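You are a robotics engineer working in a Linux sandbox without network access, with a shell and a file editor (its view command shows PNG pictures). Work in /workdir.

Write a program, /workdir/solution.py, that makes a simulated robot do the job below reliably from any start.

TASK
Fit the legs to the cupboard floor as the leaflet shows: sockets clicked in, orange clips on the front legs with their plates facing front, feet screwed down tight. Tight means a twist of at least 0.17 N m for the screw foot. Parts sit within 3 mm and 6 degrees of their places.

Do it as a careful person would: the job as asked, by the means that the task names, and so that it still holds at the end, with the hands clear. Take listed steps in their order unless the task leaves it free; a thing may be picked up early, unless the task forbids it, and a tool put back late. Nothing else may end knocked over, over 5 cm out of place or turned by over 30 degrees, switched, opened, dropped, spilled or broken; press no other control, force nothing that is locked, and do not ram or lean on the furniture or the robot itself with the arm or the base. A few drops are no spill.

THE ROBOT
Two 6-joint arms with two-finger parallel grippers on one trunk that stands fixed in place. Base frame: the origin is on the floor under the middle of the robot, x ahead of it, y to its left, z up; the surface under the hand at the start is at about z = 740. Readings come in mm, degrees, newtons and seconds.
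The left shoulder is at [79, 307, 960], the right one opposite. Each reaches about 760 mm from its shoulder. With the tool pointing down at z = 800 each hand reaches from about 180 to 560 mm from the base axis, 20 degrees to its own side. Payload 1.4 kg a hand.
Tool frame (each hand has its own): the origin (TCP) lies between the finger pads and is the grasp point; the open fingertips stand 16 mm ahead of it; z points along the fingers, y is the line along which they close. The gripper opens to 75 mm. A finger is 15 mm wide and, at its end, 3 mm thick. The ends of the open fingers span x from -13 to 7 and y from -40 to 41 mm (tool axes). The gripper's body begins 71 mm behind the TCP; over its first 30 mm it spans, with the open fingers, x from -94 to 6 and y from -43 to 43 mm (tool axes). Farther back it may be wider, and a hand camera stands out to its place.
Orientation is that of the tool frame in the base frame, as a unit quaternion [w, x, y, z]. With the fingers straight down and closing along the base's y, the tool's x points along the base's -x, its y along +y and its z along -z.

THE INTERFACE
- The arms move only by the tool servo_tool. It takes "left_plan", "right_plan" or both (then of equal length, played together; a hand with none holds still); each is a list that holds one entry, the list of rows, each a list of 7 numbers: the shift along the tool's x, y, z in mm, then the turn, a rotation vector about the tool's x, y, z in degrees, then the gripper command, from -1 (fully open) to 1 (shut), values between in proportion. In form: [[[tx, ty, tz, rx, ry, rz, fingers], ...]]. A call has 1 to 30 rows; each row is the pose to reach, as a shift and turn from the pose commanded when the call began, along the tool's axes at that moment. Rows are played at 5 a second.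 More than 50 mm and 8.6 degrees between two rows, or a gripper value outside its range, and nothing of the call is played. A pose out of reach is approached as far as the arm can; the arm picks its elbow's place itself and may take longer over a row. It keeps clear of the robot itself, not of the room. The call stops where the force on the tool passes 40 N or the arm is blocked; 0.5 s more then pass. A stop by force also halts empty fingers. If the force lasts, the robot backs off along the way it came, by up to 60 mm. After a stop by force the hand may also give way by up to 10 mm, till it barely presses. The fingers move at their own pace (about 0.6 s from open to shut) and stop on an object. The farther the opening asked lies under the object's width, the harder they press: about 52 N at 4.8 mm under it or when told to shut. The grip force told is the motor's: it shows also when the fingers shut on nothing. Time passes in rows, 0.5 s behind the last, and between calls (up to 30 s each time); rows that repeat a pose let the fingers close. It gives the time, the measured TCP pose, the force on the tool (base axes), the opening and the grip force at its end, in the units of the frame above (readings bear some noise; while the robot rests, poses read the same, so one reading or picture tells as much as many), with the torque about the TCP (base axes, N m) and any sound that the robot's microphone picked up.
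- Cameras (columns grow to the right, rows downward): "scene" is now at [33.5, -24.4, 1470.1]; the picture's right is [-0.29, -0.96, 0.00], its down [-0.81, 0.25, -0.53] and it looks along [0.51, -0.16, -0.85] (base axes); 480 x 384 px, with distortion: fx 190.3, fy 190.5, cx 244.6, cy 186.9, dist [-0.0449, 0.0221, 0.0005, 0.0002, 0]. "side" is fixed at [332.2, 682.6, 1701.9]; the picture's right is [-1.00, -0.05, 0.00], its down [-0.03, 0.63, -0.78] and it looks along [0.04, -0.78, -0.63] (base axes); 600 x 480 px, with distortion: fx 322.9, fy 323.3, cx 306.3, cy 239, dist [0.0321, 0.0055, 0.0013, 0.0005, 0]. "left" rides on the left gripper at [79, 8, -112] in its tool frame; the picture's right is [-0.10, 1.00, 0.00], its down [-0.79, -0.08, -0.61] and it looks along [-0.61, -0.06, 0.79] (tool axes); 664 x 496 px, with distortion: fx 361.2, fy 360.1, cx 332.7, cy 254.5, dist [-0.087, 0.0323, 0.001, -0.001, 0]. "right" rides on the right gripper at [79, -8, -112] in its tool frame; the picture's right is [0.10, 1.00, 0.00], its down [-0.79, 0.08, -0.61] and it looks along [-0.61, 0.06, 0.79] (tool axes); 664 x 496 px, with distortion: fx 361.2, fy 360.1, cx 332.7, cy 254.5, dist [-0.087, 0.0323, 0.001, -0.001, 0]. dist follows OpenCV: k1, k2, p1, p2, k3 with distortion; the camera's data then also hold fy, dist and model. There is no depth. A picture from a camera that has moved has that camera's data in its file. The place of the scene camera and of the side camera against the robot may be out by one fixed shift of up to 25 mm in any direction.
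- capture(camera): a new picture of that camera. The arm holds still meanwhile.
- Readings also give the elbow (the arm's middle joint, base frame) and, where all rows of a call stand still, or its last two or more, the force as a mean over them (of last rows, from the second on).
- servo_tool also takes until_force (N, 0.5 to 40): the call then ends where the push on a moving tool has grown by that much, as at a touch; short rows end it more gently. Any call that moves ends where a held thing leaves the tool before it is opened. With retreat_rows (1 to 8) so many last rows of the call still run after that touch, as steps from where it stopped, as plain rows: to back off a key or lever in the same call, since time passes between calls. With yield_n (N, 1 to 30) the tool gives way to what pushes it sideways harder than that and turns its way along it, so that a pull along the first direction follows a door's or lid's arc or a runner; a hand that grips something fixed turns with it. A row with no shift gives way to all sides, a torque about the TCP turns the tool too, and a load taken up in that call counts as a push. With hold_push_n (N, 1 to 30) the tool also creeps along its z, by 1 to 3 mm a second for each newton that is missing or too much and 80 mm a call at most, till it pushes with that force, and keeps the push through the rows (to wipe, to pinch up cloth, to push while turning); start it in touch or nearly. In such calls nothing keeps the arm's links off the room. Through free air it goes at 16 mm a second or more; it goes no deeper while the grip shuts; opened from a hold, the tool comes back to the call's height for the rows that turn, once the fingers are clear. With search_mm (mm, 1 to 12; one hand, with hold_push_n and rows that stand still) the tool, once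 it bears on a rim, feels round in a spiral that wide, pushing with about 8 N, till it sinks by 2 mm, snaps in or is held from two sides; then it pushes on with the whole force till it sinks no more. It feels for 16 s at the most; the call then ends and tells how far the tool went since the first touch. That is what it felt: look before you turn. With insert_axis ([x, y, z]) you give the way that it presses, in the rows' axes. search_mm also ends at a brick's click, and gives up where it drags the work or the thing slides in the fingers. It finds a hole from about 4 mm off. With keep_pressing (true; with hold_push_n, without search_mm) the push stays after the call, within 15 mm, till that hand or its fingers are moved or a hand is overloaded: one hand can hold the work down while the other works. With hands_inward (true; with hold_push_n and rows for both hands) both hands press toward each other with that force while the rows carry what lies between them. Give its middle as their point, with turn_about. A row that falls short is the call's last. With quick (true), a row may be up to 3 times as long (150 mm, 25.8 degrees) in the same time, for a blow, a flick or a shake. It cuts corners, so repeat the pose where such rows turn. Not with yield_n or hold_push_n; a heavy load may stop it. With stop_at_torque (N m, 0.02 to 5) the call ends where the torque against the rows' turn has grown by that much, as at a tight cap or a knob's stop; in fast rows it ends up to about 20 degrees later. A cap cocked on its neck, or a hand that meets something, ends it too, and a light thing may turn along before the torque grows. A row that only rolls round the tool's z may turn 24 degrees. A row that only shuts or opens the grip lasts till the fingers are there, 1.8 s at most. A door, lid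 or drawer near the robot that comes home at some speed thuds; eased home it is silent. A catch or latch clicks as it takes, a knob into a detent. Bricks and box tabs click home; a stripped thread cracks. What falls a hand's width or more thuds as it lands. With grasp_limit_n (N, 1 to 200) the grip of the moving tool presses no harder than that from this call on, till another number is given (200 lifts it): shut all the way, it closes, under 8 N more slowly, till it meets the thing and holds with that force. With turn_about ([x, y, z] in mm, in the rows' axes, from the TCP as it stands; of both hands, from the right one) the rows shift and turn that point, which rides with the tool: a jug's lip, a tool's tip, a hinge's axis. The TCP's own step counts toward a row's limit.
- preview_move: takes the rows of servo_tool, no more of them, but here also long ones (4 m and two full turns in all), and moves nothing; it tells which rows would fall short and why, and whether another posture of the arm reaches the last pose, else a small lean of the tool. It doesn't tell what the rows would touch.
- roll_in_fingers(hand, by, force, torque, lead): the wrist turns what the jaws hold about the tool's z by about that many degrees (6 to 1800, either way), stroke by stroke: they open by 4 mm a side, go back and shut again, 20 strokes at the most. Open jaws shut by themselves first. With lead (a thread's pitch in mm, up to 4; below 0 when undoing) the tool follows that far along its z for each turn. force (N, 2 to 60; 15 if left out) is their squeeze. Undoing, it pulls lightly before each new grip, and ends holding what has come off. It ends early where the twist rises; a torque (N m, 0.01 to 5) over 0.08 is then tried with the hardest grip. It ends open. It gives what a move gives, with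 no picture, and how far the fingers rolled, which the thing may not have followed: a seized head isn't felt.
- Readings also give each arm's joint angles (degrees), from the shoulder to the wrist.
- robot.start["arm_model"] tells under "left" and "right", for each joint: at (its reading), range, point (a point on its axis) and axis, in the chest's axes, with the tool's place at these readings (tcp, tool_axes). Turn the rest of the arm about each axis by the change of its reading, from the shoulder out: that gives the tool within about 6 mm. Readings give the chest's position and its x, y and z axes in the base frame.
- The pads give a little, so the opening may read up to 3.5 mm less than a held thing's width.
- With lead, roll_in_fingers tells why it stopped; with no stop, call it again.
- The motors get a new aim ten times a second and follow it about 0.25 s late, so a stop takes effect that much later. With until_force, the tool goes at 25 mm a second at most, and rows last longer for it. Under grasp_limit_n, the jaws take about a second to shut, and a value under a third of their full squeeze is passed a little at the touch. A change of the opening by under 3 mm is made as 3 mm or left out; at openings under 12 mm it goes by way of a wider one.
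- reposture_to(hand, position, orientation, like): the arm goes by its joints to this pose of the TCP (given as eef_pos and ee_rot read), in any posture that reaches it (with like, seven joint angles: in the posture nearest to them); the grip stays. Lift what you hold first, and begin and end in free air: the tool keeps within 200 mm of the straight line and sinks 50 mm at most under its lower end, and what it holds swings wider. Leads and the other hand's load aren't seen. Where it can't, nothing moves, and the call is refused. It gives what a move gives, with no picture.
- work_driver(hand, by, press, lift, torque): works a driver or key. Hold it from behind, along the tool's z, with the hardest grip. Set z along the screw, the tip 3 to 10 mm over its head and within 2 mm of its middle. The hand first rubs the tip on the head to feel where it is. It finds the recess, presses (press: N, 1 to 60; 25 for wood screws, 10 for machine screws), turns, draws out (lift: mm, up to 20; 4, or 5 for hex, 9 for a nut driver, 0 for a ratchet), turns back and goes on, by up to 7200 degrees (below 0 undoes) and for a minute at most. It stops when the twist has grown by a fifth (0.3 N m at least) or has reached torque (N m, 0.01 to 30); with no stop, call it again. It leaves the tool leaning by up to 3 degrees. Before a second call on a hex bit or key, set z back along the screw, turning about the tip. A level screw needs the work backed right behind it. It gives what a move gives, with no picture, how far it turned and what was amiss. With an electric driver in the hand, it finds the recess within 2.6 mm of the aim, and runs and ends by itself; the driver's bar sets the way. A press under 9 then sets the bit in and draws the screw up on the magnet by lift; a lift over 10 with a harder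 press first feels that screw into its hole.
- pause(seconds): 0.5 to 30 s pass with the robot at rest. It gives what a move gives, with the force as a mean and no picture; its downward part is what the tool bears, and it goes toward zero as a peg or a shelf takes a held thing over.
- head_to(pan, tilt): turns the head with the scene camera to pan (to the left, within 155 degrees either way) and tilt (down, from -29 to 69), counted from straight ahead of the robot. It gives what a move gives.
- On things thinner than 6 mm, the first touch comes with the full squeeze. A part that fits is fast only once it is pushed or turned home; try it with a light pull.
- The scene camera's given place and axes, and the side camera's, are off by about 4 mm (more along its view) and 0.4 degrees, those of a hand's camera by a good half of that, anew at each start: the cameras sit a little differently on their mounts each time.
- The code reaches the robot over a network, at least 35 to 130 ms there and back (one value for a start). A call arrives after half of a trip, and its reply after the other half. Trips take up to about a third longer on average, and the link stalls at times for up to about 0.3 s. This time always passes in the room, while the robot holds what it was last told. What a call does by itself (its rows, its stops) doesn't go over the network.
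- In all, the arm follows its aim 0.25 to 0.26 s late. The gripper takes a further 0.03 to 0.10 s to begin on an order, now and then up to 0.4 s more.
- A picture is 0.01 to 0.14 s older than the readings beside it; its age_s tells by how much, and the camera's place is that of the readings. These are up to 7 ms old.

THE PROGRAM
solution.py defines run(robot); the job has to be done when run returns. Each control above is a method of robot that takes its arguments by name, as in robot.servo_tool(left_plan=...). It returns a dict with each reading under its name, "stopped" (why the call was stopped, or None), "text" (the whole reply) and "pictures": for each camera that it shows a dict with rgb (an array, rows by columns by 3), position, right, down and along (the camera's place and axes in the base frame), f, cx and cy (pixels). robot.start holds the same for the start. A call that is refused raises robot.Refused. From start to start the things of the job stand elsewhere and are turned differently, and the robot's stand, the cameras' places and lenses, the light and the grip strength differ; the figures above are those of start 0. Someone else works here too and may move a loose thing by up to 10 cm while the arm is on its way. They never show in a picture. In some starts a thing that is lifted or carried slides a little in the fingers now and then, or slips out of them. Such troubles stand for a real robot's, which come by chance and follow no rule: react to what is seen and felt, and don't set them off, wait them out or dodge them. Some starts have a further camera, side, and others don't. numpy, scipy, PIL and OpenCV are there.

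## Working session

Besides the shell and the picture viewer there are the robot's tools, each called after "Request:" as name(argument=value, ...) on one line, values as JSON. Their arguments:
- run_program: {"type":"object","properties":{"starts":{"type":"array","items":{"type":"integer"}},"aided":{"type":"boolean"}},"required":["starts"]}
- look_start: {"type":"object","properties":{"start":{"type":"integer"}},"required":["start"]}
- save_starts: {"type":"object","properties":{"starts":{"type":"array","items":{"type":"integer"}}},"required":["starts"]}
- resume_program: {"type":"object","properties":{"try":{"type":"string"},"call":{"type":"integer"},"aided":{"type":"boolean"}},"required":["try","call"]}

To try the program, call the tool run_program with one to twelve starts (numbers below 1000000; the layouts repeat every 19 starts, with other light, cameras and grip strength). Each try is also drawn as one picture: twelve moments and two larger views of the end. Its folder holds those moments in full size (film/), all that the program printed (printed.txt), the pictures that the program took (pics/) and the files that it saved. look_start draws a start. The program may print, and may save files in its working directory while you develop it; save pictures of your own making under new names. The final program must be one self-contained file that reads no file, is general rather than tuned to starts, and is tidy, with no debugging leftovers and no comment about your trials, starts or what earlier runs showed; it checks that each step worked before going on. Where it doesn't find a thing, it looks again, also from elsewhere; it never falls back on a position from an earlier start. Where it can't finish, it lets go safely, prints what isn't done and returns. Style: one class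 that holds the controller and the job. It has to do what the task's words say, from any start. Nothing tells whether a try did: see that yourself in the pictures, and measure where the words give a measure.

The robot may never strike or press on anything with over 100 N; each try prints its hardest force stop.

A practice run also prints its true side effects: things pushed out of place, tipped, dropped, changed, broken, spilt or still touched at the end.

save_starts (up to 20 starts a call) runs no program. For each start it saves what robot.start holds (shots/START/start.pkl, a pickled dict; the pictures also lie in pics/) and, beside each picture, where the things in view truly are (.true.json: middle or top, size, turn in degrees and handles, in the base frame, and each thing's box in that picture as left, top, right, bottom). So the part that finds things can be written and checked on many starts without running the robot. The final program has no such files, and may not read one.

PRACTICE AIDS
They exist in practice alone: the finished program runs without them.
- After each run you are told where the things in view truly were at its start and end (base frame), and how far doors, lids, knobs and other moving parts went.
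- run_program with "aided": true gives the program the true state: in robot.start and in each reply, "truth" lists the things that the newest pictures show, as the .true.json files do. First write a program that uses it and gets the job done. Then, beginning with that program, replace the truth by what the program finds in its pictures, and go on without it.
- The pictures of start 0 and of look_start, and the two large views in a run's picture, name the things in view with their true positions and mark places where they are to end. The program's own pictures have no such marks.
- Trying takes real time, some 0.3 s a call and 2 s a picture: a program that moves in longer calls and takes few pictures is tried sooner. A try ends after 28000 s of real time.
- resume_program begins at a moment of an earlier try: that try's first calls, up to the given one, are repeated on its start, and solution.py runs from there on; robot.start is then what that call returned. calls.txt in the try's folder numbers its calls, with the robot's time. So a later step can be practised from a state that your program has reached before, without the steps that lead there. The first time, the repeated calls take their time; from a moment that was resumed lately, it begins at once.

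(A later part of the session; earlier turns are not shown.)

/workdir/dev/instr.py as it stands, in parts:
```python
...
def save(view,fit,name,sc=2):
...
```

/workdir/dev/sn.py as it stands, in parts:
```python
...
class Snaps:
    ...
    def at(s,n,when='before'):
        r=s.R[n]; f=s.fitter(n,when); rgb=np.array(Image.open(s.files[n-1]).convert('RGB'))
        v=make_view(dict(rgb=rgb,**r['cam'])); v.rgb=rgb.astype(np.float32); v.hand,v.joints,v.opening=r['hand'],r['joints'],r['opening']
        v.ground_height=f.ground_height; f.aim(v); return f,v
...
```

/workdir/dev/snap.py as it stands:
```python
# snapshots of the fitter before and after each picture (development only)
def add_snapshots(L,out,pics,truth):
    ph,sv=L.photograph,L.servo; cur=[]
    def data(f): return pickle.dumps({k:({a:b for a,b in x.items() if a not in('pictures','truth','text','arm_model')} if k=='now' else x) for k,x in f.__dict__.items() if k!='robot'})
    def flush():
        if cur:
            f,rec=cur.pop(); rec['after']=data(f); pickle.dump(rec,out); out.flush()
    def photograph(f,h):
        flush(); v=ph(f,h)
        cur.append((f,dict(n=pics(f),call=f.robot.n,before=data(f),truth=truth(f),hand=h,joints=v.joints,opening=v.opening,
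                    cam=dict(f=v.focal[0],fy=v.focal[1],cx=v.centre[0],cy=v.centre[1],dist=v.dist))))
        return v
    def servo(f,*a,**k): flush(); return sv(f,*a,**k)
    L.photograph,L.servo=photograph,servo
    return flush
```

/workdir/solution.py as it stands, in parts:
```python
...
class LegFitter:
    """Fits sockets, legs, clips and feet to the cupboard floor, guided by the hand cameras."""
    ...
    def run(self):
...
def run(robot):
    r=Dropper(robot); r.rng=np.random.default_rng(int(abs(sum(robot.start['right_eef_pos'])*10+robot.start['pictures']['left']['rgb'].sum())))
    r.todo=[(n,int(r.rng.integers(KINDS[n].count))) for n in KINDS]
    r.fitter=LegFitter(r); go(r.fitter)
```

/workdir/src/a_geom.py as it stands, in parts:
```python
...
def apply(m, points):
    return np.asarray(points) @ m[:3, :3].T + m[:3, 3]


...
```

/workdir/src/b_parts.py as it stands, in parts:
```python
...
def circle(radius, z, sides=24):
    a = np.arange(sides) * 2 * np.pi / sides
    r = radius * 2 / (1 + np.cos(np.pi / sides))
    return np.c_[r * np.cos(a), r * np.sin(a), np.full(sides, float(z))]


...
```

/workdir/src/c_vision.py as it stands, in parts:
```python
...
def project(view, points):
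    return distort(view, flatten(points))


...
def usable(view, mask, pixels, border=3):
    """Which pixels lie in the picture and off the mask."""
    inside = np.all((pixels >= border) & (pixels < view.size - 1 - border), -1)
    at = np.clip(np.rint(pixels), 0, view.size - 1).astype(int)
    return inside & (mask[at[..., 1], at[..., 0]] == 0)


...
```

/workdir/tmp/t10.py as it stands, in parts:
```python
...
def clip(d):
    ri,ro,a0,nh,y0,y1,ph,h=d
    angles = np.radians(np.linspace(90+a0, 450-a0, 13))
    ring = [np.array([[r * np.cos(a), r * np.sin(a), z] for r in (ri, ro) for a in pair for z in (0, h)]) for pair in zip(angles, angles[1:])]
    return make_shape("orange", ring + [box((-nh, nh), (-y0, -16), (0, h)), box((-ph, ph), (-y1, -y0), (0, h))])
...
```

```bash
cd /workdir && sed -n 261,500p src/e_*.py
```

```text
    # ------------------------------------------------------------ fitting

    def look(self, hand):
        """Measures the held part and the floor in one view. False if the hand had to go and look for the floor."""
        view = self.photograph(hand)
        self.see_held(view)
        return self.find_floor(view)

    def line_up(self, hand, corner):
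        """Brings the held part over a corner. Gives the turn at which it is to go in."""
        part = self.held[hand]
        kind, above = part.kind, part.kind.travel + part.kind.hover
        spins = np.arange(0, 360, kind.period or 7.5)
        if part.name == "clip":  # screwing the foot on will drag it back, the farther the more the hand leans
            spins = spins + 3 + min(abs(self.plan_strokes(corner).pitch), 20) / 10
        asides = [-0.5 * np.array(CORNERS[corner])] if part.name == "leg" else []  # a leg hides its own socket
        for aside in asides + [(0, 0)] * 4:
            seat = self.seat(part.name, corner)
            choice = self.handiest(hand, [seat @ upright(0, 0, 0, spin) for spin in spins], above, self.stack(corner))
            if choice is None:
                break
            goal = upright(*aside, above, spins[choice])
            if self.travel(hand, seat @ goal @ inverse(part.grasp)) and self.look(hand):
                if np.linalg.norm(self.held_offset(hand, corner) - [0, 0, above]) < 7:
                    return spins[choice]
        raise Setback(f"the {part.name} can't be brought over its corner")

    def held_offset(self, hand, corner):
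        part = self.held[hand]
        return (inverse(self.seat(part.name, corner)) @ self.tool(hand) @ part.grasp)[:3, 3]

    def insert(self, hand, corner):
        """Pushes the held part home at a corner, trying again to one side where it meets the rim."""
        part, spin = self.held[hand], self.line_up(hand, corner)
        kind, home = part.kind, THREAD_START * (part.name == "foot")

        def goal(x, y, z):
            return self.seat(part.name, corner) @ upright(x, y, z, spin) @ inverse(part.grasp)

        odds, rims = 1 / (1 + np.sum(PECKS ** 2, 1) / 2.5) ** 2.5, [kind.travel]
        for attempt in range(15):
            if attempt % 3 == 0:
                self.settle(hand, goal(0, 0, kind.travel + 5), part.grasp[:3, 3], mm=1.0, tries=4)
                if not self.look(hand):
                    spin = self.line_up(hand, corner)
            aim = PECKS[(catch_chance(PECKS[:, None] - PECKS, kind.slack, 0.4) @ odds).argmax()]
            self.settle(hand, goal(*aim, kind.travel + 2), part.grasp[:3, 3], mm=0.5)
            tried, clicks = self.held_offset(hand, corner)[:2], self.clicks
            for push in (kind.push, kind.push + 8):
                self.line(hand, goal(*aim, home - 24), 3, until_force=push)
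                self.loosen_floor(0.4, 0.15)
                *aim, height = self.held_offset(hand, corner)
                if self.clicks > clicks if part.name == "socket" else height < home + 2.5:
                    return self.leave_fitted(hand, corner, spin)
                if height > np.median(rims) - 3:
                    rims.append(height)
                    break
            odds *= 1 - 0.85 * catch_chance(PECKS - tried, kind.slack, 0.25)
            self.rise(hand, kind.travel + 4 - height)
        raise Setback(f"the {part.name} would not go in")

    def leave_fitted(self, hand, corner, spin):
        """Lets go of a part at its corner and checks by eye that it sits right."""
        part = self.held[hand]
        kind, home = KINDS[part.name], THREAD_START * (part.name == "foot")
        yaw = wrap(yaw_of(inverse(self.floor()) @ self.tool(hand) @ part.grasp), kind.period) if kind.period else 0
        part.kind, part.corner, part.pose = kind, corner, upright(0, 0, home, yaw)
        self.let_go(hand)
        self.rise(hand, 12 if part.name == "foot" else kind.travel + 20)
        view = self.photograph(hand)
        self.see_floor(view)
        self.inspect(view, part)
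        askew = part.name == "clip" and abs(yaw_of(part.pose) - spin) > 2 + 0.5 * self.setbacks
        if part.name == "socket":
            part.pose = np.eye(4)
        elif part.pose[2, 3] > home + 4 or askew:
            part.pose, part.corner = self.pose_of(part), None
            raise Setback(f"the {part.name} does not sit right")
        part.done = part.name != "foot"

    def inspect(self, view, part):
        """Measures the height and turn of a part at its corner. False if it can't be made out."""
        base = view.from_world @ self.pose_of(part)
        spread = np.diag([0.7, 0.7, 4, 0.5, 0.5, 6 if part.kind.period else 0.01]) ** 2
        mask = view.robot if part.name == "foot" else self.mask(view, [part], part)
        fits = [fit_shape(view, part.kind.shape, lambda x: base @ from_step(x), spread, mask, reaches=reaches)
                for reaches in ((5, 3, 2.5, 2.5), (16, 11, 7, 5, 3, 2.5))]
        fit = fits[int(fits[1].support > fits[0].support + 0.08)]
        if fit.support < 0.6 or fit.count < 30:
            return False
        part.pose = part.pose @ upright(0, 0, fit.x[2], fit.x[5])
        return True

    # ------------------------------------------------------------ screwing

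    def plan_strokes(self, corner):
        """The hand, pitch and range of headings that turn a corner's foot with the longest easy stroke."""
        tools = shift(*apply(self.seat("foot", corner), [0, 0, KINDS["foot"].grip])) @ LEANS
        plans = []
        for hand in SIDE:
            costs = self.awkwardness(hand, tools, 68, THREAD_START + 22, self.stack(corner))
            for pitch, first in itertools.product(range(len(PITCHES)), range(len(HEADINGS))):
                worst = np.maximum.accumulate(np.roll(costs[:, pitch], -first)[:21])
                merits = 40 * np.log(np.arange(21) + 1e-3) - 3 * worst - abs(PITCHES[pitch])
                steps = merits.argmax()
                plans.append(Record(merit=merits[steps], hand=hand, pitch=PITCHES[pitch],
                                    end=HEADINGS[first], start=HEADINGS[first] + 7.5 * steps))
        best = max(plans, key=lambda plan: plan.merit)
        if np.isinf(best.merit) or best.start == best.end:
            raise Setback("no hand can turn a foot")
        return best

    def screw(self, part):
        """Turns a foot down its thread, stroke by stroke, till it is tight."""
        plan = self.plan_strokes(part.corner)
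        hand, grip = plan.hand, KINDS["foot"].grip

        def at(heading, rise=0.0):
            return tool_pose(apply(self.pose_of(part), [0, 0, grip + rise]), heading, plan.pitch) @ shift(*-PAD)

        def heading_now():
            middle = (plan.start + plan.end) / 2
            across = self.tool(hand)[:2, 1]
            return middle + wrap(np.degrees(np.arctan2(-across[0], across[1])) - middle)

        def swing(end, step, lead, **options):
            start, origin = heading_now(), inverse(self.reading(hand))
            headings = np.linspace(start, end, int(abs(end - start) / step) + 2)[1:]
            joints = [self.joints_for(hand, at(h, lead * (h - start) / 360)) for h in headings]
            rows = [to_step(origin @ arm_frames(hand, j)[-1]) for j in joints if not np.isnan(j).any()]
            stopped = self.servo(hand, rows or [np.zeros(6)], **options)["stopped"]
            return stopped, start - heading_now()

        self.take_turn(hand)
        self.fingers[hand] = 1 - 68 / 37.5
        if not (self.travel(hand, at(plan.start, 22)) and self.find_floor(self.photograph(hand))):
            raise Setback("the hand did not get over a foot")
        self.line(hand, at(plan.start, 22))
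        turned, stops = 0.0, 0
        while turned < 2600 and stops < 6 and not part.done:
            self.settle(hand, at(plan.start), mm=1.5, degrees=2, tries=2)
            view = self.photograph(hand)
            self.loosen_floor(0.5, 0.2)
            if not any([self.see_floor(view), self.inspect(view, part)]):
                raise Setback("a foot can't be made out")
            self.settle(hand, at(plan.start), mm=1.0, degrees=2, tries=3)
            last = stops > 0 and part.pose[2, 3] < 2.5
            self.set_fingers(hand, 0, grasp_limit_n=22 if last else 18)
            if not 45 < self.opening(hand) < 53:
                self.set_fingers(hand, 68)
                raise Setback("the fingers missed a foot")
            if last:
                stopped, angle = swing(max(plan.end, plan.start - 40), 2, 0, stop_at_torque=0.3)
                part.done = bool(stopped)
            else:
                stopped, angle = swing(plan.end, 7.5, THREAD_PITCH, stop_at_torque=0.2)
            stops = stops + 1 if stopped else 0
            turned += max(angle, 10)
            part.pose = shift(z=max(part.pose[2, 3] - THREAD_PITCH * angle / 360, 0))
            self.set_fingers(hand, 68)
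            if not part.done:
                swing(plan.start, 14, 0, quick=True)
        self.rise(hand, 30)
        if not part.done:
            raise Setback("a foot did not come tight")

    # ------------------------------------------------------------ the job

    def fit_next(self, name):
        unturned = [p for p in self.parts if p.name == "foot" and p.corner is not None and not p.done]
        if unturned:
            return self.screw(unturned[0])
        if self.missing(name):
            self.search(name)
        if not self.loose(name):
            raise Setback(f"a {name} can't be found")
        for part in self.loose(name):
            if part.kind.tilt:
                return self.stand_up(part)
        way = self.plan(name)
        self.pick(way.hand, way.part, way.heading, way.pitch)
        if way.corner is not None:
            self.insert(way.hand, way.corner)
            if name == "foot":
                self.screw(way.part)
        else:
            spins = np.arange(0, 360, KINDS[name].period or 7.5)
            if not self.set_down(way.hand, [way.place @ upright(0, 0, 0, spin) for spin in spins]):
                raise Setback(f"the {name} can't be brought to a free place")

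    def free_hands(self):
        """Lifts the hands off the work and puts down whatever they still hold."""
        for hand in SIDE:
            part = self.held[hand]
            if self.tool(hand)[2, 3] < FLOOR_TOP + 140:
                self.rise(hand, 28)
            if part is not None:
                rests = [upright(0, 0, 0, spin) @ resting(part.kind, part.kind.tilt) for spin in HEADINGS]
                if not any(self.set_down(hand, place @ np.array(rests)) for place in self.free_places(part)):
                    self.line(hand, shift(z=TABLE - self.tool(hand)[2, 3]) @ self.tool(hand), 4, until_force=8)
                    self.let_go(hand)
                    self.forget(part, self.tool(hand)[:2, 3])
                    self.rise(hand, 60)

    def fit_all(self, name):
        """Fits all parts of a name, starting afresh after each setback. False if it has to give up."""
        self.setbacks, troubled = 0, False
        for _ in range(30):
            if not self.open_corners(name) or self.setbacks >= 10:
                break
            try:
                if troubled:
                    self.free_hands()
                troubled = False
                self.fit_next(name)
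            except Setback as setback:
                print(f"Trying again: {setback}.")
                self.setbacks, troubled = self.setbacks + 1, True
        return not self.open_corners(name)

    def run(self):
        try:
            if self.survey():
                all(self.fit_all(name) for name in KINDS)
            self.free_hands()
            for hand in SIDE:
                self.park(hand)
        except Setback as setback:
            print(f"Stopping: {setback}.")
        left = [f"{len(self.open_corners(name))} x {name}" for name in KINDS if self.open_corners(name)]
        print("Not done: " + ", ".join(left) if left else "All legs are fitted.")
```

```bash
cd /workdir && cat > dev/final.sh <<'EOF'
#!/bin/bash
# build the plain solution.py from the sources
cd /workdir
python3 - <<'PY'
import glob
texts=[open(f).read().rstrip('\n') for f in sorted(glob.glob('src/[a-z]_*.py'))]
head='"""Fits sockets, legs, plinth clips and screw feet to a cupboard floor with a two-armed robot."""\n\n'
body='\n\n\n'.join(texts[:4])+'\n\n'+texts[4]+'\n\n\ndef run(robot):\n    LegFitter(robot).run()\n'
open('solution.py','w').write(head+body)
PY
python3 -m py_compile solution.py
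EOF
chmod +x dev/final.sh && dev/final.sh && wc -l solution.py && cat dev/stat.py && cat dev/instr.py | head -120
```

```text
1768 solution.py
import sys,re,glob
for d in sorted(glob.glob(f'/workdir/runs/{int(sys.argv[1]):03d}_start*')):
    out=[];cur=None
    for l in open(d+'/log.txt'):
        if l.startswith('PLAN'): w=l.replace('[',' ').replace(']',' ').split(); cur=[w[1][0]+w[8][0]+w[4][0]+w[6].split('.')[0],[]]; out.append(cur)
        m=re.match(r'  PUSH \d+ rel \[(.*?)\]',l)
        if m and cur: cur[1].append([float(x) for x in m.group(1).split()])
    print(d.split('start')[1],' '.join(f'{a}:{len(b)}' for a,b in out))
# logging of the perception steps (development only)
_mv=make_view
def make_view(p):
    v=_mv(p); v.rgb=np.asarray(p['rgb'],np.uint8); return v
def _wrap(name,after,before=None):
    f=getattr(LegFitter,name)
    def g(self,*a,**k):
        if before: before(self,*a,**k)
        t=time.process_time()
        try: r=f(self,*a,**k)
        except Setback as e:
            if name in('fit_next','free_hands'): log('SETBACK',e,'#',N(self),'p',self.robot.pics,self.now['clock'])
            raise
        if after: after(self,r,time.process_time()-t,*a,**k)
        return r
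    setattr(LegFitter,name,g)
N=lambda s: s.robot.n+getattr(s.robot,'base',0)
def _meas(s,r,t,view,shape,*a,**k):
    log(f'   measure p{s.robot.pics} {view.hand[0]} sup {r.support:.2f} n {r.count} surprise {r.surprise:.1f}',r.x)
_wrap('measure',_meas)
_wrap('find_parts',lambda s,r,t,views,name,*a: log('FOUND',name,[(p.pose[:2,3].round().tolist(),round(yaw_of(p.pose)),p.kind.tilt) for p in r],f'{t:.1f}s',[(x['centre'],x['tilt']) for x in s.robot.truth or [] if x['name']==TRUE[name] and (x['tilt'] or not r)] if s.robot.pics>22 else ''))
_wrap('find_leaflet',lambda s,r,t,*a: log('leaflet',[(apply(l,[96,0,0]),round(yaw_of(l)-90)) for l in s.leaflets],f'{t:.1f}s'))
_wrap('travel',lambda s,r,t,hand,goal: r or log('TRAVEL FAILED',hand,goal[:3,3],s.tool(hand)[:3,3],'#',N(s)))
_wrap('survey',lambda s,r,t: log('survey',r,'floor',s.state[FLOOR_STATE],'jig',None if s.jig is None else s.jig[:2,3],'\n',s.state[:21],'\n',s.state[27:48],f'{t:.1f}s'))
def checkpoint(f,*a):
    d={k:v for k,v in f.__dict__.items() if k not in('robot','now')}
    pickle.dump(d,open(f'ck{N(f)}.pkl','wb')); log('CHECKPOINT',N(f),f.now['clock'],*a)
def resume(robot,run,st,n):
    f=LegFitter.__new__(LegFitter); f.robot=Rec(robot); f.robot.base=n; f.now=dict(robot.start); f.__dict__.update(pickle.load(open(rundir(run,st)+f'/ck{n}.pkl','rb'))); return f
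_wrap('fit_next',None,checkpoint)
TRUE={'socket':'leg socket','leg':'cabinet leg','clip':'plinth clip','foot':'screw foot','floor':'cupboard floor'}
def true(f,name,near):
    L=[x for x in f.robot.truth or [] if x['name']==TRUE[name]]
    if not L: return None
    x=min(L,key=lambda x:np.linalg.norm(np.array(x['centre'])-near)); return x['centre'],x['yaw'],x['tilt']
def save(view,fit,name,sc=2):
    if not edges(fit): return
    lo=np.maximum(fit.pixels.min(0).astype(int)-25,0);hi=fit.pixels.max(0).astype(int)+25
    a=view.rgb[lo[1]:hi[1],lo[0]:hi[0]].astype(np.float32);a=np.clip((a/np.percentile(a,99))**0.6*235,0,255).astype(np.uint8)
    if max(a.shape)>330: sc=1
    a=cv2.resize(a,None,fx=sc,fy=sc,interpolation=cv2.INTER_CUBIC)
    for p,n,o in zip(fit.pixels,fit.normals,fit.on_edge):
        q=((p-lo+.5)*sc-.5);cv2.line(a,tuple(np.rint(q).astype(int)),tuple(np.rint(q+n*2).astype(int)),(0,255,0) if o else (255,0,0),1)
    os.makedirs('ov',exist_ok=True); Image.fromarray(a[::-1,::-1]).save('ov/'+name+'.jpg',quality=88)
_fit=fit_shape; FITS=[]
def fit_shape(view,shape,place,cov,mask,*a,**k):
    r=_fit(view,shape,place,cov,mask,*a,**k); r.args=view,shape,mask; FITS.append(r); del FITS[:-40]; return r
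def edges(fit):
    view,shape,mask=fit.args; _,fit.pixels,fit.normals=outline(view,shape,fit.to_camera,mask)
    if len(fit.pixels)<5: return False
    fit.misses,c=find_edges(view,shape.tone,fit.pixels,fit.normals,2.5); fit.on_edge=(abs(fit.misses)<1)&(c>.03); return True
def _clear(*a,**k): FITS.clear()
def _best():
    b=FITS[0]
    for f in FITS[1:]:
        if f.support>b.support+.08: b=f
    return b
def _held(s,r,t,view,*a):
    fit=_best(); log(f'   held p{s.robot.pics} sup {fit.support:.2f}/{len(FITS)} n {fit.count}',fit.x); save(view,fit,f'{s.robot.pics}held')
_wrap('see_held',_held,_clear)
def _insp(s,r,t,view,part):
    fit=_best(); P=s.pose_of(part); log(f'  INSPECT p{s.robot.pics} {part.name} {part.corner} {r} sup {fit.support:.2f} n {fit.count}',fit.x,f'z {part.pose[2,3]:.1f} yaw {yaw_of(part.pose):.1f}','true',true(s,part.name,P[:3,3]),(true(s,'floor',P[:3,3]) or [0,0])[1]); save(view,fit,f'{s.robot.pics}insp')
_wrap('inspect',_insp,_clear)
_wrap('see_floor',lambda s,r,t,view: (r and FITS[-1].support>.85) or save(view,_best(),f'{s.robot.pics}floor'),_clear)
_wrap('see_shelf',lambda s,r,t,view: log('SHELF',s.state[FLOOR_STATE],true(s,'floor',s.floor()[:3,3])))
def _loc(s,r,t,view,kind,guess,mask,reach,*a,**k):
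    if reach>20:
        log(f'   locate p{s.robot.pics} {kind.name} {kind.tilt} sup {r.support:.2f} n {r.count}',r.moved,round(wrap(yaw_of(r.pose)-yaw_of(guess),kind.period or 1),1),'true',true(s,kind.name,guess[:3,3])); save(view,r,f'{s.robot.pics}loc')
_wrap('locate',_loc)
def _rel(s,hand):
    p=s.held[hand]
    if p is None: return ''
    P=s.tool(hand)@p.grasp; c=min(range(4),key=lambda c:np.linalg.norm((s.seat(p.name,c)-P)[:2,3])); e=inverse(s.seat(p.name,c))@P
    return f'rel {e[:3,3]} yaw {wrap(yaw_of(e),KINDS[p.name].period or 1):.1f} tilt {tilt_of(e):.1f}'
def _settle(s,r,t,hand,goal,*a,**k):
    here=s.tool(hand); log('   settle',r,(here-goal)[:3,3],to_step(inverse(goal)@here)[3:],_rel(s,hand),'#',N(s))
_wrap('settle',_settle)
_wrap('line',lambda s,r,t,hand,goal,*a,**k: 'until_force' in k and (s.held[hand] is not None or not r) and log('  PUSH',k['until_force'],_rel(s,hand),s.now.get('heard'),'#',N(s)))
_wrap('plan',lambda s,r,t,*a: log('PLAN',r.part.name,r.part.pose[:2,3],r.hand,r.heading,r.pitch,'->',r.corner,f'cost {r.cost:.1f} {t:.1f}s'))
_wrap('plan_strokes',lambda s,r,t,*a: log('STROKES',a,r.hand,r.pitch,r.start,r.end))
_wrap('pick',lambda s,r,t,hand,part,*a: log('PICKED',hand,part.name,'w',s.opening(hand),'#',N(s),s.now['clock']))
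_wrap('screw',lambda s,r,t,part,*a: log('SCREWED',part.corner,[(n,true(s,n,s.pose_of(part)[:3,3])) for n in('foot','leg','clip','floor')]))
_wrap('plan_righting',lambda s,r,t,part: log('RIGHTING',part.name,part.kind.tilt,r.hand,r.heading,r.pitch,r.place[:3,3],f'cost {r.cost:.1f} {t:.1f}s'))
_wrap('search',lambda s,r,t,name: log('SEARCHED',name,'missing',s.missing(name),f'{t:.1f}s'))
_wrap('set_down',lambda s,r,t,hand,poses: log('SETDOWN',r,poses[0][:3,3],'#',N(s)))
exec(open('/workdir/dev/snap.py').read())
def go(f):
    flush=add_snapshots(LegFitter,open('snaps.pkl','wb'),lambda f:f.robot.pics,lambda f:f.robot.truth)
    try: f.run()
    except Exception: log('CRASH',traceback.format_exc()); print('CRASH',traceback.format_exc()[-600:])
    flush(); log('END',f.now['clock'],N(f),f.robot.pics,'cpu',round(time.process_time()))
```

Request:
run_program(starts=[71,63])

```text
start 71: the program ran to its end; ended at 1132 s after 746 calls; force stops 0; side effects: none; picture: runs/022_start71/film.png
truly, at the start (base frame, mm): cupboard floor middle [367.0, -9.0, 749.0], turned -84.0 degrees; cabinet leg middle [181.0, -178.0, 786.0], turned -83.0 degrees; cabinet leg middle [241.0, -216.0, 786.0], turned -69.0 degrees; cabinet leg middle [315.0, -214.0, 786.0], turned -75.0 degrees; cabinet leg middle [482.0, -262.0, 786.0], turned -92.0 degrees; plinth clip middle [223.0, -317.0, 748.0], turned -73.0 degrees; plinth clip middle [406.0, -241.0, 748.0], turned -148.0 degrees; leg socket middle [215.0, 198.0, 757.0], turned -96.0 degrees; screw foot middle [209.0, 304.0, 756.0], turned -163.0 degrees; leg socket middle [296.0, 211.0, 757.0], turned -98.0 degrees; screw foot middle [295.0, 302.0, 756.0], turned -78.0 degrees; leg socket middle [389.0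, 242.0, 757.0], turned -94.0 degrees; screw foot middle [394.0, 318.0, 756.0], turned 96.0 degrees; leg socket middle [491.0, 207.0, 757.0], turned -74.0 degrees; screw foot middle [609.0, 253.0, 756.0], turned 85.0 degrees; star knob middle [286.0, 490.0, 832.0], turned -90.0 degrees
truly, at the end (base frame, mm): cupboard floor middle [368.0, -9.0, 749.0], turned -84.0 degrees; cabinet leg middle [281.0, 87.0, 809.0], turned 95.0 degrees; cabinet leg middle [304.0, -121.0, 809.0], turned 5.0 degrees; cabinet leg middle [463.0, -104.0, 809.0], turned -85.0 degrees; cabinet leg middle [440.0, 105.0, 809.0], turned -85.0 degrees; plinth clip middle [297.0, -122.0, 807.0], turned -87.0 degrees; plinth clip middle [273.0, 86.0, 807.0], turned -84.0 degrees; leg socket middle [281.0, 87.0, 765.0], turned -174.0 degrees; screw foot middle [281.0, 87.0, 848.0], turned -99.0 degrees; leg socket middle [463.0, -104.0, 765.0], turned -174.0 degrees; screw foot middle [304.0, -121.0, 848.0], turned -55.0 degrees; leg socket middle [304.0, -121.0, 765.0], turned -174.0 degrees; screw foot middle [440.0, 105.0, 848.0], turned 68.0 degrees; leg socket middle [440.0, 105.0, 765.0], turned -84.0 degrees; screw foot middle [463.0, -104.0, 848.0], turned 48.0 degrees; star knob middle [286.0, 490.0, 832.0], turned -90.0 degrees
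All legs are fitted.

start 63: the program ran to its end; ended at 1130 s after 754 calls; force stops 0; side effects: none; picture: runs/022_start63/film.png
truly, at the start (base frame, mm): cupboard floor middle [406.0, 30.0, 749.0], turned -85.0 degrees; cabinet leg middle [310.0, -208.0, 786.0], turned -87.0 degrees; cabinet leg middle [395.0, -179.0, 786.0], turned -87.0 degrees; cabinet leg middle [601.0, -97.0, 786.0], turned -49.0 degrees; cabinet leg middle [602.0, -163.0, 786.0], turned -41.0 degrees; plinth clip middle [381.0, -245.0, 748.0], turned -74.0 degrees; plinth clip middle [481.0, -261.0, 748.0], turned -122.0 degrees; leg socket middle [303.0, 255.0, 757.0], turned -109.0 degrees; screw foot middle [295.0, 359.0, 756.0], turned 161.0 degrees; leg socket middle [390.0, 254.0, 757.0], turned 139.0 degrees; screw foot middle [380.0, 332.0, 756.0], turned -93.0 degrees; leg socket middle [471.0, 291.0, 757.0], turned -96.0 degrees; screw foot middle [526.0, 420.0, 756.0], turned 19.0 degrees; leg socket middle [575.0, 281.0, 757.0], turned -104.0 degrees; screw foot middle [687.0, 404.0, 756.0], turned 127.0 degrees; star knob middle [386.0, 540.0, 832.0], turned -90.0 degrees
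truly, at the end (base frame, mm): cupboard floor middle [407.0, 30.0, 749.0], turned -85.0 degrees; cabinet leg middle [481.0, 142.0, 809.0], turned -86.0 degrees; cabinet leg middle [341.0, -82.0, 809.0], turned -86.0 degrees; cabinet leg middle [501.0, -67.0, 809.0], turned 4.0 degrees; cabinet leg middle [322.0, 127.0, 809.0], turned 5.0 degrees; plinth clip middle [334.0, -83.0, 807.0], turned -83.0 degrees; plinth clip middle [314.0, 126.0, 807.0], turned -84.0 degrees; leg socket middle [322.0, 127.0, 765.0], turned -85.0 degrees; screw foot middle [322.0, 127.0, 848.0], turned 110.0 degrees; leg socket middle [341.0, -82.0, 765.0], turned 95.0 degrees; screw foot middle [481.0, 142.0, 848.0], turned -124.0 degrees; leg socket middle [481.0, 142.0, 765.0], turned -85.0 degrees; screw foot middle [341.0, -82.0, 848.0], turned -56.0 degrees; leg socket middle [501.0, -67.0, 766.0], turned -175.0 degrees; screw foot middle [501.0, -67.0, 848.0], turned 90.0 degrees; star knob middle [386.0, 540.0, 832.0], turned -90.0 degrees
Trying again: a foot is not where it was.
All legs are fitted.
```

```bash
cd /workdir && cp solution.py dev/fallback1.py && cat tmp/t63.py && cat dev/off.py && cat dev/snap.py && cat tmp/t61.py && for s in 25 26 31; do echo == $s; grep -E "DROPPED|FOUND|SETBACK|SEARCHED|RIGHTING" runs/021_start$s/log.txt | cut -c1-220 | sed -n 5,26p; done
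```

```text
exec(open('/workdir/dev/sn.py').read())
S=Snaps(20,52); k=KINDS['leg']
for ns in ([76,77,78],range(79,87),range(87,95),range(95,103),[9,11]):
    V=[S.at(n,'after')[1] for n in ns]; f=S.fitter(94,'after')
    for v in V: v.ground_height=f.ground_height
    t=time.time(); print([(p.pose[:2,3],p.kind.tilt) for p in f.find_strays(V,'leg',*BENCH_GRID)],round(time.time()-t))
# offline helpers
import sys; sys.path.insert(0,'/workdir/dev')
from harness import *
import harness
from mont import mont,gam
harness.LOG[0]=sys.stdout
exec(source())
_fit=fit_shape
def fit_shape(view,shape,place,cov,mask,*a,**k):
    r=_fit(view,shape,place,cov,mask,*a,**k); r.args=view,shape,mask; return r
def edges(fit):
    view,shape,mask=fit.args; _,px,nn=outline(view,shape,fit.to_camera,mask)
    if len(px)<5: return False
    fit.pixels,fit.normals=px,nn
    fit.misses,c=find_edges(view,shape.tone,fit.pixels,fit.normals,2.5); fit.on_edge=(abs(fit.misses)<1)&(c>.03); return True
def overlay(view,fit,sc=1,crop=False,pad=12,mask=None):
    if hasattr(fit,'args'): edges(fit)
    lo=np.zeros(2,int);hi=view.size
    if crop and hasattr(fit,'pixels'): lo=np.maximum(fit.pixels.min(0).astype(int)-pad,0);hi=fit.pixels.max(0).astype(int)+pad
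    a=view.rgb[lo[1]:hi[1],lo[0]:hi[0]];a=np.clip((a/np.percentile(a,99))**0.7*235,0,255).astype(np.uint8)
    a=cv2.resize(a,None,fx=sc,fy=sc,interpolation=cv2.INTER_CUBIC)
    if mask is not None:
        m=cv2.resize(mask[lo[1]:hi[1],lo[0]:hi[0]],None,fx=sc,fy=sc,interpolation=cv2.INTER_NEAREST)
        cs,_=cv2.findContours(m,cv2.RETR_LIST,cv2.CHAIN_APPROX_NONE); cv2.drawContours(a,cs,-1,(0,200,255),1)
    if hasattr(fit,'pixels'):
      for p,n,o in zip(fit.pixels,fit.normals,fit.on_edge):
        q=((p-lo+.5)*sc-.5);cv2.line(a,tuple(np.rint(q).astype(int)),tuple(np.rint(q+n*(1+sc*.5)).astype(int)),(0,255,0) if o else (255,0,0),1)
    return a[::-1,::-1].copy()
def replay(run,st='*'):
    """runs a try's own solution offline; gives {picture number: record}"""
    d=rundir(run,st); cwd=os.getcwd(); os.makedirs('/workdir/tmp/rp',exist_ok=True); os.chdir('/workdir/tmp/rp')
    G={}; exec(open(d+'/solution.py').read(),G); out={}; keep=harness.LOG[0]; harness.LOG[0]=open('log.txt','w')
    R=Replay(d); R.base=0; G['Rec']=lambda r:r; L=G['LegFitter']; cur=[]
    def snap():
        if cur:
            f,v,n=cur.pop(); p=f.held[v.hand]; del v.ground_height
            out[n]=Record(view=v,floor=v.from_world@f.floor(),held=None if p is None else (p.name,v.from_tool@p.grasp),mask=f.mask(v),
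                 parts=[(q.name,q.corner,v.from_world@f.pose_of(q)) for q in f.parts if not f.in_hand(q)],call=R.n)
    ph,sv=L.photograph,L.servo
    def photograph(f,h): snap(); v=ph(f,h); cur.append((f,Record(**v.__dict__) if 0 else v,R.pics)); v.keep=v.ground_height; return v
    def servo(f,*a,**k):
        if cur: v=cur[0][1]; snap(); v.ground_height=v.keep
        return sv(f,*a,**k)
    L.photograph,L.servo=photograph,servo
    try: G['run'](R)
    except Replay.End: pass
    snap(); os.chdir(cwd); harness.LOG[0]=keep
    for r in out.values():
        r.view.__dict__.pop('keep',0); r.view.__dict__.pop('ground_height',0)
    return out
def cached(run,st='*'):
    fn=f'/workdir/tmp/rp_{run}_{st}.pkl'.replace('*','')
    if not os.path.exists(fn): pickle.dump(replay(run,st),open(fn,'wb'))
    return pickle.load(open(fn,'rb'))
def fit_dims(mk,d0,sig,V,its=5):
    """V: [view,to_camera,mask,pose sd]; fits the shape's dimensions and the poses"""
    d=np.array(d0,float);n=len(d)
    for it in range(its):
        S=[fit_shape(v[0],mk(d),lambda x:v[1]@from_step(x),np.diag(v[3])**2,v[2]) for v in V]
        def res(x):
            out=[(x[:n]-d0)/sig]
            for k,(v,f) in enumerate(zip(V,S)):
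                e=x[n+6*k:n+6*k+6];_,px,nn=outline(v[0],mk(x[:n]),v[1]@from_step(e),v[2]*0,0.5)
                T=f.pixels+f.misses[:,None]*f.normals;T=T[f.on_edge|(abs(f.misses)<2.2)]
                j=np.linalg.norm(T[:,None]-px[None],axis=2).argmin(1);out.append(((T-px[j])*nn[j]).sum(1)/.4);out.append(e/v[3]*2)
            return np.concatenate(out)
        x=np.r_[d,np.concatenate([f.x for f in S])];r0=res(x);J=np.stack([(res(x+e*.1)-res(x-e*.1))/.2 for e in np.eye(len(x))],1);w=1/(1+r0**2/4);w[:n]=1
        d=d-np.linalg.solve(J.T@(w[:,None]*J),J.T@(w*r0))[:n]
    print(d.round(2).tolist(),[round(float(f.support),2) for f in S]); return d,S
def fresh(R):
    """the cached views, remade with the present make_view"""
    for r in R.values():
        v=r.view; rgb=v.rgb
        w=make_view(dict(rgb=rgb,f=v.focal[0],fy=v.focal[1],cx=v.centre[0],cy=v.centre[1],dist=v.dist))
        for k in('grey','orange','green'): setattr(v,k,getattr(w,k))
    return R
# snapshots of the fitter before and after each picture (development only)
def add_snapshots(L,out,pics,truth):
    ph,sv=L.photograph,L.servo; cur=[]
    def data(f): return pickle.dumps({k:({a:b for a,b in x.items() if a not in('pictures','truth','text','arm_model')} if k=='now' else x) for k,x in f.__dict__.items() if k!='robot'})
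    def flush():
        if cur:
            f,rec=cur.pop(); rec['after']=data(f); pickle.dump(rec,out); out.flush()
    def photograph(f,h):
        flush(); v=ph(f,h)
        cur.append((f,dict(n=pics(f),call=f.robot.n,before=data(f),truth=truth(f),hand=h,joints=v.joints,opening=v.opening,
                    cam=dict(f=v.focal[0],fy=v.focal[1],cx=v.centre[0],cy=v.centre[1],dist=v.dist))))
        return v
    def servo(f,*a,**k): flush(); return sv(f,*a,**k)
    L.photograph,L.servo=photograph,servo
    return flush
exec(open('/workdir/dev/sn.py').read())
S=Snaps(20,52); ims=[]
for n in map(int,sys.argv[1:]):
    f,v=S.at(n,'before'); print(n,v.hand,v.camera[:3,3].round())
    im=np.clip((v.rgb/np.percentile(v.rgb,99))**0.6*240,0,255).astype(np.uint8).copy()
    e=cv2.morphologyEx(v.robot,cv2.MORPH_GRADIENT,np.ones((2,2),np.uint8))>0; im[e]=(0,255,255)
    _,px,_=outline(v,KINDS['leg'].shape,v.from_world@upright(181.5,-175,740,7),v.robot*0)
    for q in px: cv2.circle(im,tuple(np.rint(q).astype(int)),0,(255,0,0),-1)
    ims.append(cv2.resize(im[::-1,::-1],None,fx=.8,fy=.8,interpolation=cv2.INTER_AREA))
while len(ims)%3: ims.append(ims[0]*0)
Image.fromarray(np.concatenate([np.concatenate(ims[i:i+3],1) for i in range(0,len(ims),3)])).save('tmp/a.png')
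== 25
DROPPED socket [413.3, 98.3, 894.4] # 90
SETBACK a socket slipped out of the fingers # 90 p 29 138.6
FOUND socket [([417.0, 117.0], 30, 0)] 1.5s []
SEARCHED socket missing 0 2.1s
DROPPED leg [452.0, -11.6, 902.9] # 239
SETBACK a leg slipped out of the fingers # 239 p 67 360.7
FOUND leg [] 1.7s [([481.0, 142.0, 809.0], 0), ([341.0, -81.0, 809.0], 0), ([501.0, -215.0, 756.0], 96), ([322.0, 127.0, 809.0], 0)]
FOUND leg [] 4.4s [([481.0, 142.0, 809.0], 0), ([341.0, -81.0, 809.0], 0), ([501.0, -215.0, 756.0], 96), ([322.0, 127.0, 809.0], 0)]
FOUND leg [] 7.0s [([481.0, 142.0, 809.0], 0), ([341.0, -81.0, 809.0], 0), ([501.0, -215.0, 756.0], 96), ([322.0, 127.0, 809.0], 0)]
SEARCHED leg missing 1 21.0s
SETBACK a leg can't be found # 299 p 86 451.1
FOUND leg [] 3.7s [([481.0, 142.0, 809.0], 0), ([341.0, -81.0, 809.0], 0), ([501.0, -215.0, 756.0], 96), ([322.0, 127.0, 809.0], 0)]
FOUND leg [] 6.3s [([481.0, 142.0, 809.0], 0), ([341.0, -81.0, 809.0], 0), ([501.0, -215.0, 756.0], 96), ([322.0, 127.0, 809.0], 0)]
SEARCHED leg missing 1 15.7s
SETBACK a leg can't be found # 348 p 102 533.4
FOUND leg [] 3.7s [([481.0, 142.0, 809.0], 0), ([341.0, -81.0, 809.0], 0), ([501.0, -215.0, 756.0], 96), ([322.0, 127.0, 809.0], 0)]
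FOUND leg [] 5.6s [([481.0, 142.0, 809.0], 0), ([341.0, -81.0, 809.0], 0), ([501.0, -215.0, 756.0], 96), ([322.0, 127.0, 809.0], 0)]
SEARCHED leg missing 1 15.0s
SETBACK a leg can't be found # 400 p 118 624.4
FOUND leg [] 2.8s [([481.0, 142.0, 809.0], 0), ([341.0, -81.0, 809.0], 0), ([501.0, -215.0, 756.0], 96), ([322.0, 127.0, 809.0], 0)]
FOUND leg [] 5.0s [([481.0, 142.0, 809.0], 0), ([341.0, -81.0, 809.0], 0), ([501.0, -215.0, 756.0], 96), ([322.0, 127.0, 809.0], 0)]
SEARCHED leg missing 1 13.5s
== 26
SETBACK a socket is not where it was # 106 p 34 156.2
FOUND socket [([386.0, 238.0], 7, 0)] 1.4s []
SEARCHED socket missing 0 2.1s
DROPPED socket [232.0, 258.7, 916.6] # 147
SETBACK a socket slipped out of the fingers # 147 p 44 210.3
FOUND socket [([429.0, 227.0], -87, 108)] 1.7s []
FOUND socket [([429.0, 227.0], -87, 108)] 1.8s [([408.0, 225.0, 764.0], 109)]
SEARCHED socket missing 0 4.7s
SETBACK no hand can stand a fallen socket up # 163 p 48 238.0
FOUND socket [] 1.3s [([408.0, 225.0, 764.0], 109), ([407.0, 149.0, 766.0], 0), ([257.0, -68.0, 766.0], 0), ([417.0, -61.0, 766.0], 0)]
FOUND socket [] 2.2s [([408.0, 225.0, 764.0], 109), ([407.0, 149.0, 766.0], 0), ([257.0, -68.0, 766.0], 0), ([417.0, -61.0, 766.0], 0)]
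FOUND socket [] 2.6s [([408.0, 225.0, 764.0], 109), ([407.0, 149.0, 766.0], 0), ([257.0, -68.0, 766.0], 0), ([417.0, -61.0, 766.0], 0)]
SEARCHED socket missing 1 14.2s
SETBACK a socket can't be found # 223 p 67 330.4
FOUND socket [([411.0, 126.0], 2, 0)] 1.6s [([408.0, 225.0, 764.0], 109)]
SEARCHED socket missing 0 4.2s
SETBACK a socket is not where it was # 256 p 77 386.2
FOUND socket [] 1.4s [([408.0, 225.0, 764.0], 109), ([407.0, 149.0, 766.0], 0), ([257.0, -68.0, 766.0], 0), ([417.0, -61.0, 766.0], 0)]
FOUND socket [] 1.8s [([408.0, 225.0, 764.0], 109), ([407.0, 149.0, 766.0], 0), ([257.0, -68.0, 766.0], 0), ([417.0, -61.0, 766.0], 0)]
FOUND socket [([428.0, 229.0], -87, 108)] 2.3s [([408.0, 225.0, 764.0], 109)]
FOUND socket [] 2.4s [([408.0, 225.0, 764.0], 109), ([407.0, 149.0, 766.0], 0), ([257.0, -68.0, 766.0], 0), ([417.0, -61.0, 766.0], 0)]
SEARCHED socket missing 1 21.8s
== 31
DROPPED socket [368.4, 25.2, 868.1] # 65
SETBACK a socket slipped out of the fingers # 65 p 24 110.0
FOUND socket [([377.0, 43.0], -90, 0)] 2.2s []
SEARCHED socket missing 0 2.8s
DROPPED leg [532.1, -228.0, 963.4] # 221
SETBACK a leg slipped out of the fingers # 221 p 61 327.5
FOUND leg [([548.0, -267.0], 27, 95.5)] 1.6s [([566.0, -306.0, 756.0], 96)]
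FOUND leg [] 1.9s [([237.0, -252.0, 786.0], 0), ([369.0, 35.0, 809.0], 0), ([530.0, -174.0, 809.0], 0), ([566.0, -306.0, 756.0], 96)]
FOUND leg [] 5.4s [([237.0, -252.0, 786.0], 0), ([369.0, 35.0, 809.0], 0), ([530.0, -174.0, 809.0], 0), ([566.0, -306.0, 756.0], 96)]
FOUND leg [] 7.5s [([237.0, -252.0, 786.0], 0), ([369.0, 35.0, 809.0], 0), ([530.0, -174.0, 809.0], 0), ([566.0, -306.0, 756.0], 96)]
SEARCHED leg missing 1 24.3s
FOUND leg [] 4.5s [([370.0, -175.0, 809.0], 0), ([369.0, 35.0, 809.0], 0), ([530.0, -174.0, 809.0], 0), ([566.0, -306.0, 756.0], 96)]
FOUND leg [] 6.5s [([370.0, -175.0, 809.0], 0), ([369.0, 35.0, 809.0], 0), ([530.0, -174.0, 809.0], 0), ([566.0, -306.0, 756.0], 96)]
SEARCHED leg missing 1 17.0s
SETBACK a leg can't be found # 355 p 103 541.6
FOUND leg [] 4.2s [([370.0, -175.0, 809.0], 0), ([369.0, 35.0, 809.0], 0), ([530.0, -174.0, 809.0], 0), ([566.0, -306.0, 756.0], 96)]
FOUND leg [] 6.3s [([370.0, -175.0, 809.0], 0), ([369.0, 35.0, 809.0], 0), ([530.0, -174.0, 809.0], 0), ([566.0, -306.0, 756.0], 96)]
SEARCHED leg missing 1 16.3s
SETBACK a leg can't be found # 403 p 119 624.1
FOUND leg [([547.0, -266.0], 28, 95.5)] 2.8s [([566.0, -306.0, 756.0], 96)]
FOUND leg [([547.0, -266.0], 28, 95.5)] 2.9s [([566.0, -306.0, 756.0], 96)]
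SEARCHED leg missing 0 9.1s
```

```bash
cd /workdir && cat > tmp/t70.py <<'EOF'
exec(open('/workdir/dev/sn.py').read())
run,st,name=int(sys.argv[1]),int(sys.argv[2]),sys.argv[3]; ns=list(map(int,sys.argv[6:])); c=np.array([float(sys.argv[4]),float(sys.argv[5]),756])
S=Snaps(run,st); ims=[]
for n in ns:
    f,v=S.at(n,'after'); px=project(v,apply(v.from_world,c[None]))[0]
    if not usable(v,v.robot*0,px[None])[0]: continue
    im=np.clip((v.rgb/np.percentile(v.rgb,99))**0.7*240,0,255).astype(np.uint8).copy()
    e=cv2.morphologyEx(v.robot,cv2.MORPH_GRADIENT,np.ones((2,2),np.uint8))>0; im[e]=(0,255,255)
    cv2.circle(im,tuple(np.rint(px).astype(int)),3,(255,0,0),-1)
    im=cv2.resize(im[::-1,::-1],None,fx=.75,fy=.75,interpolation=cv2.INTER_AREA).copy(); cv2.putText(im,str(n),(5,20),0,.7,(255,0,0),2); ims.append(im)
ims=ims[:6]
while len(ims)%3: ims.append(ims[0]*0)
Image.fromarray(np.concatenate([np.concatenate(ims[i:i+3],1) for i in range(0,len(ims),3)])).save('tmp/a.png')
EOF
python3 tmp/t70.py 21 25 leg 501 -215 68 69 70 71 72 73 74 75 76 77 78
```

```text
(no output)
```

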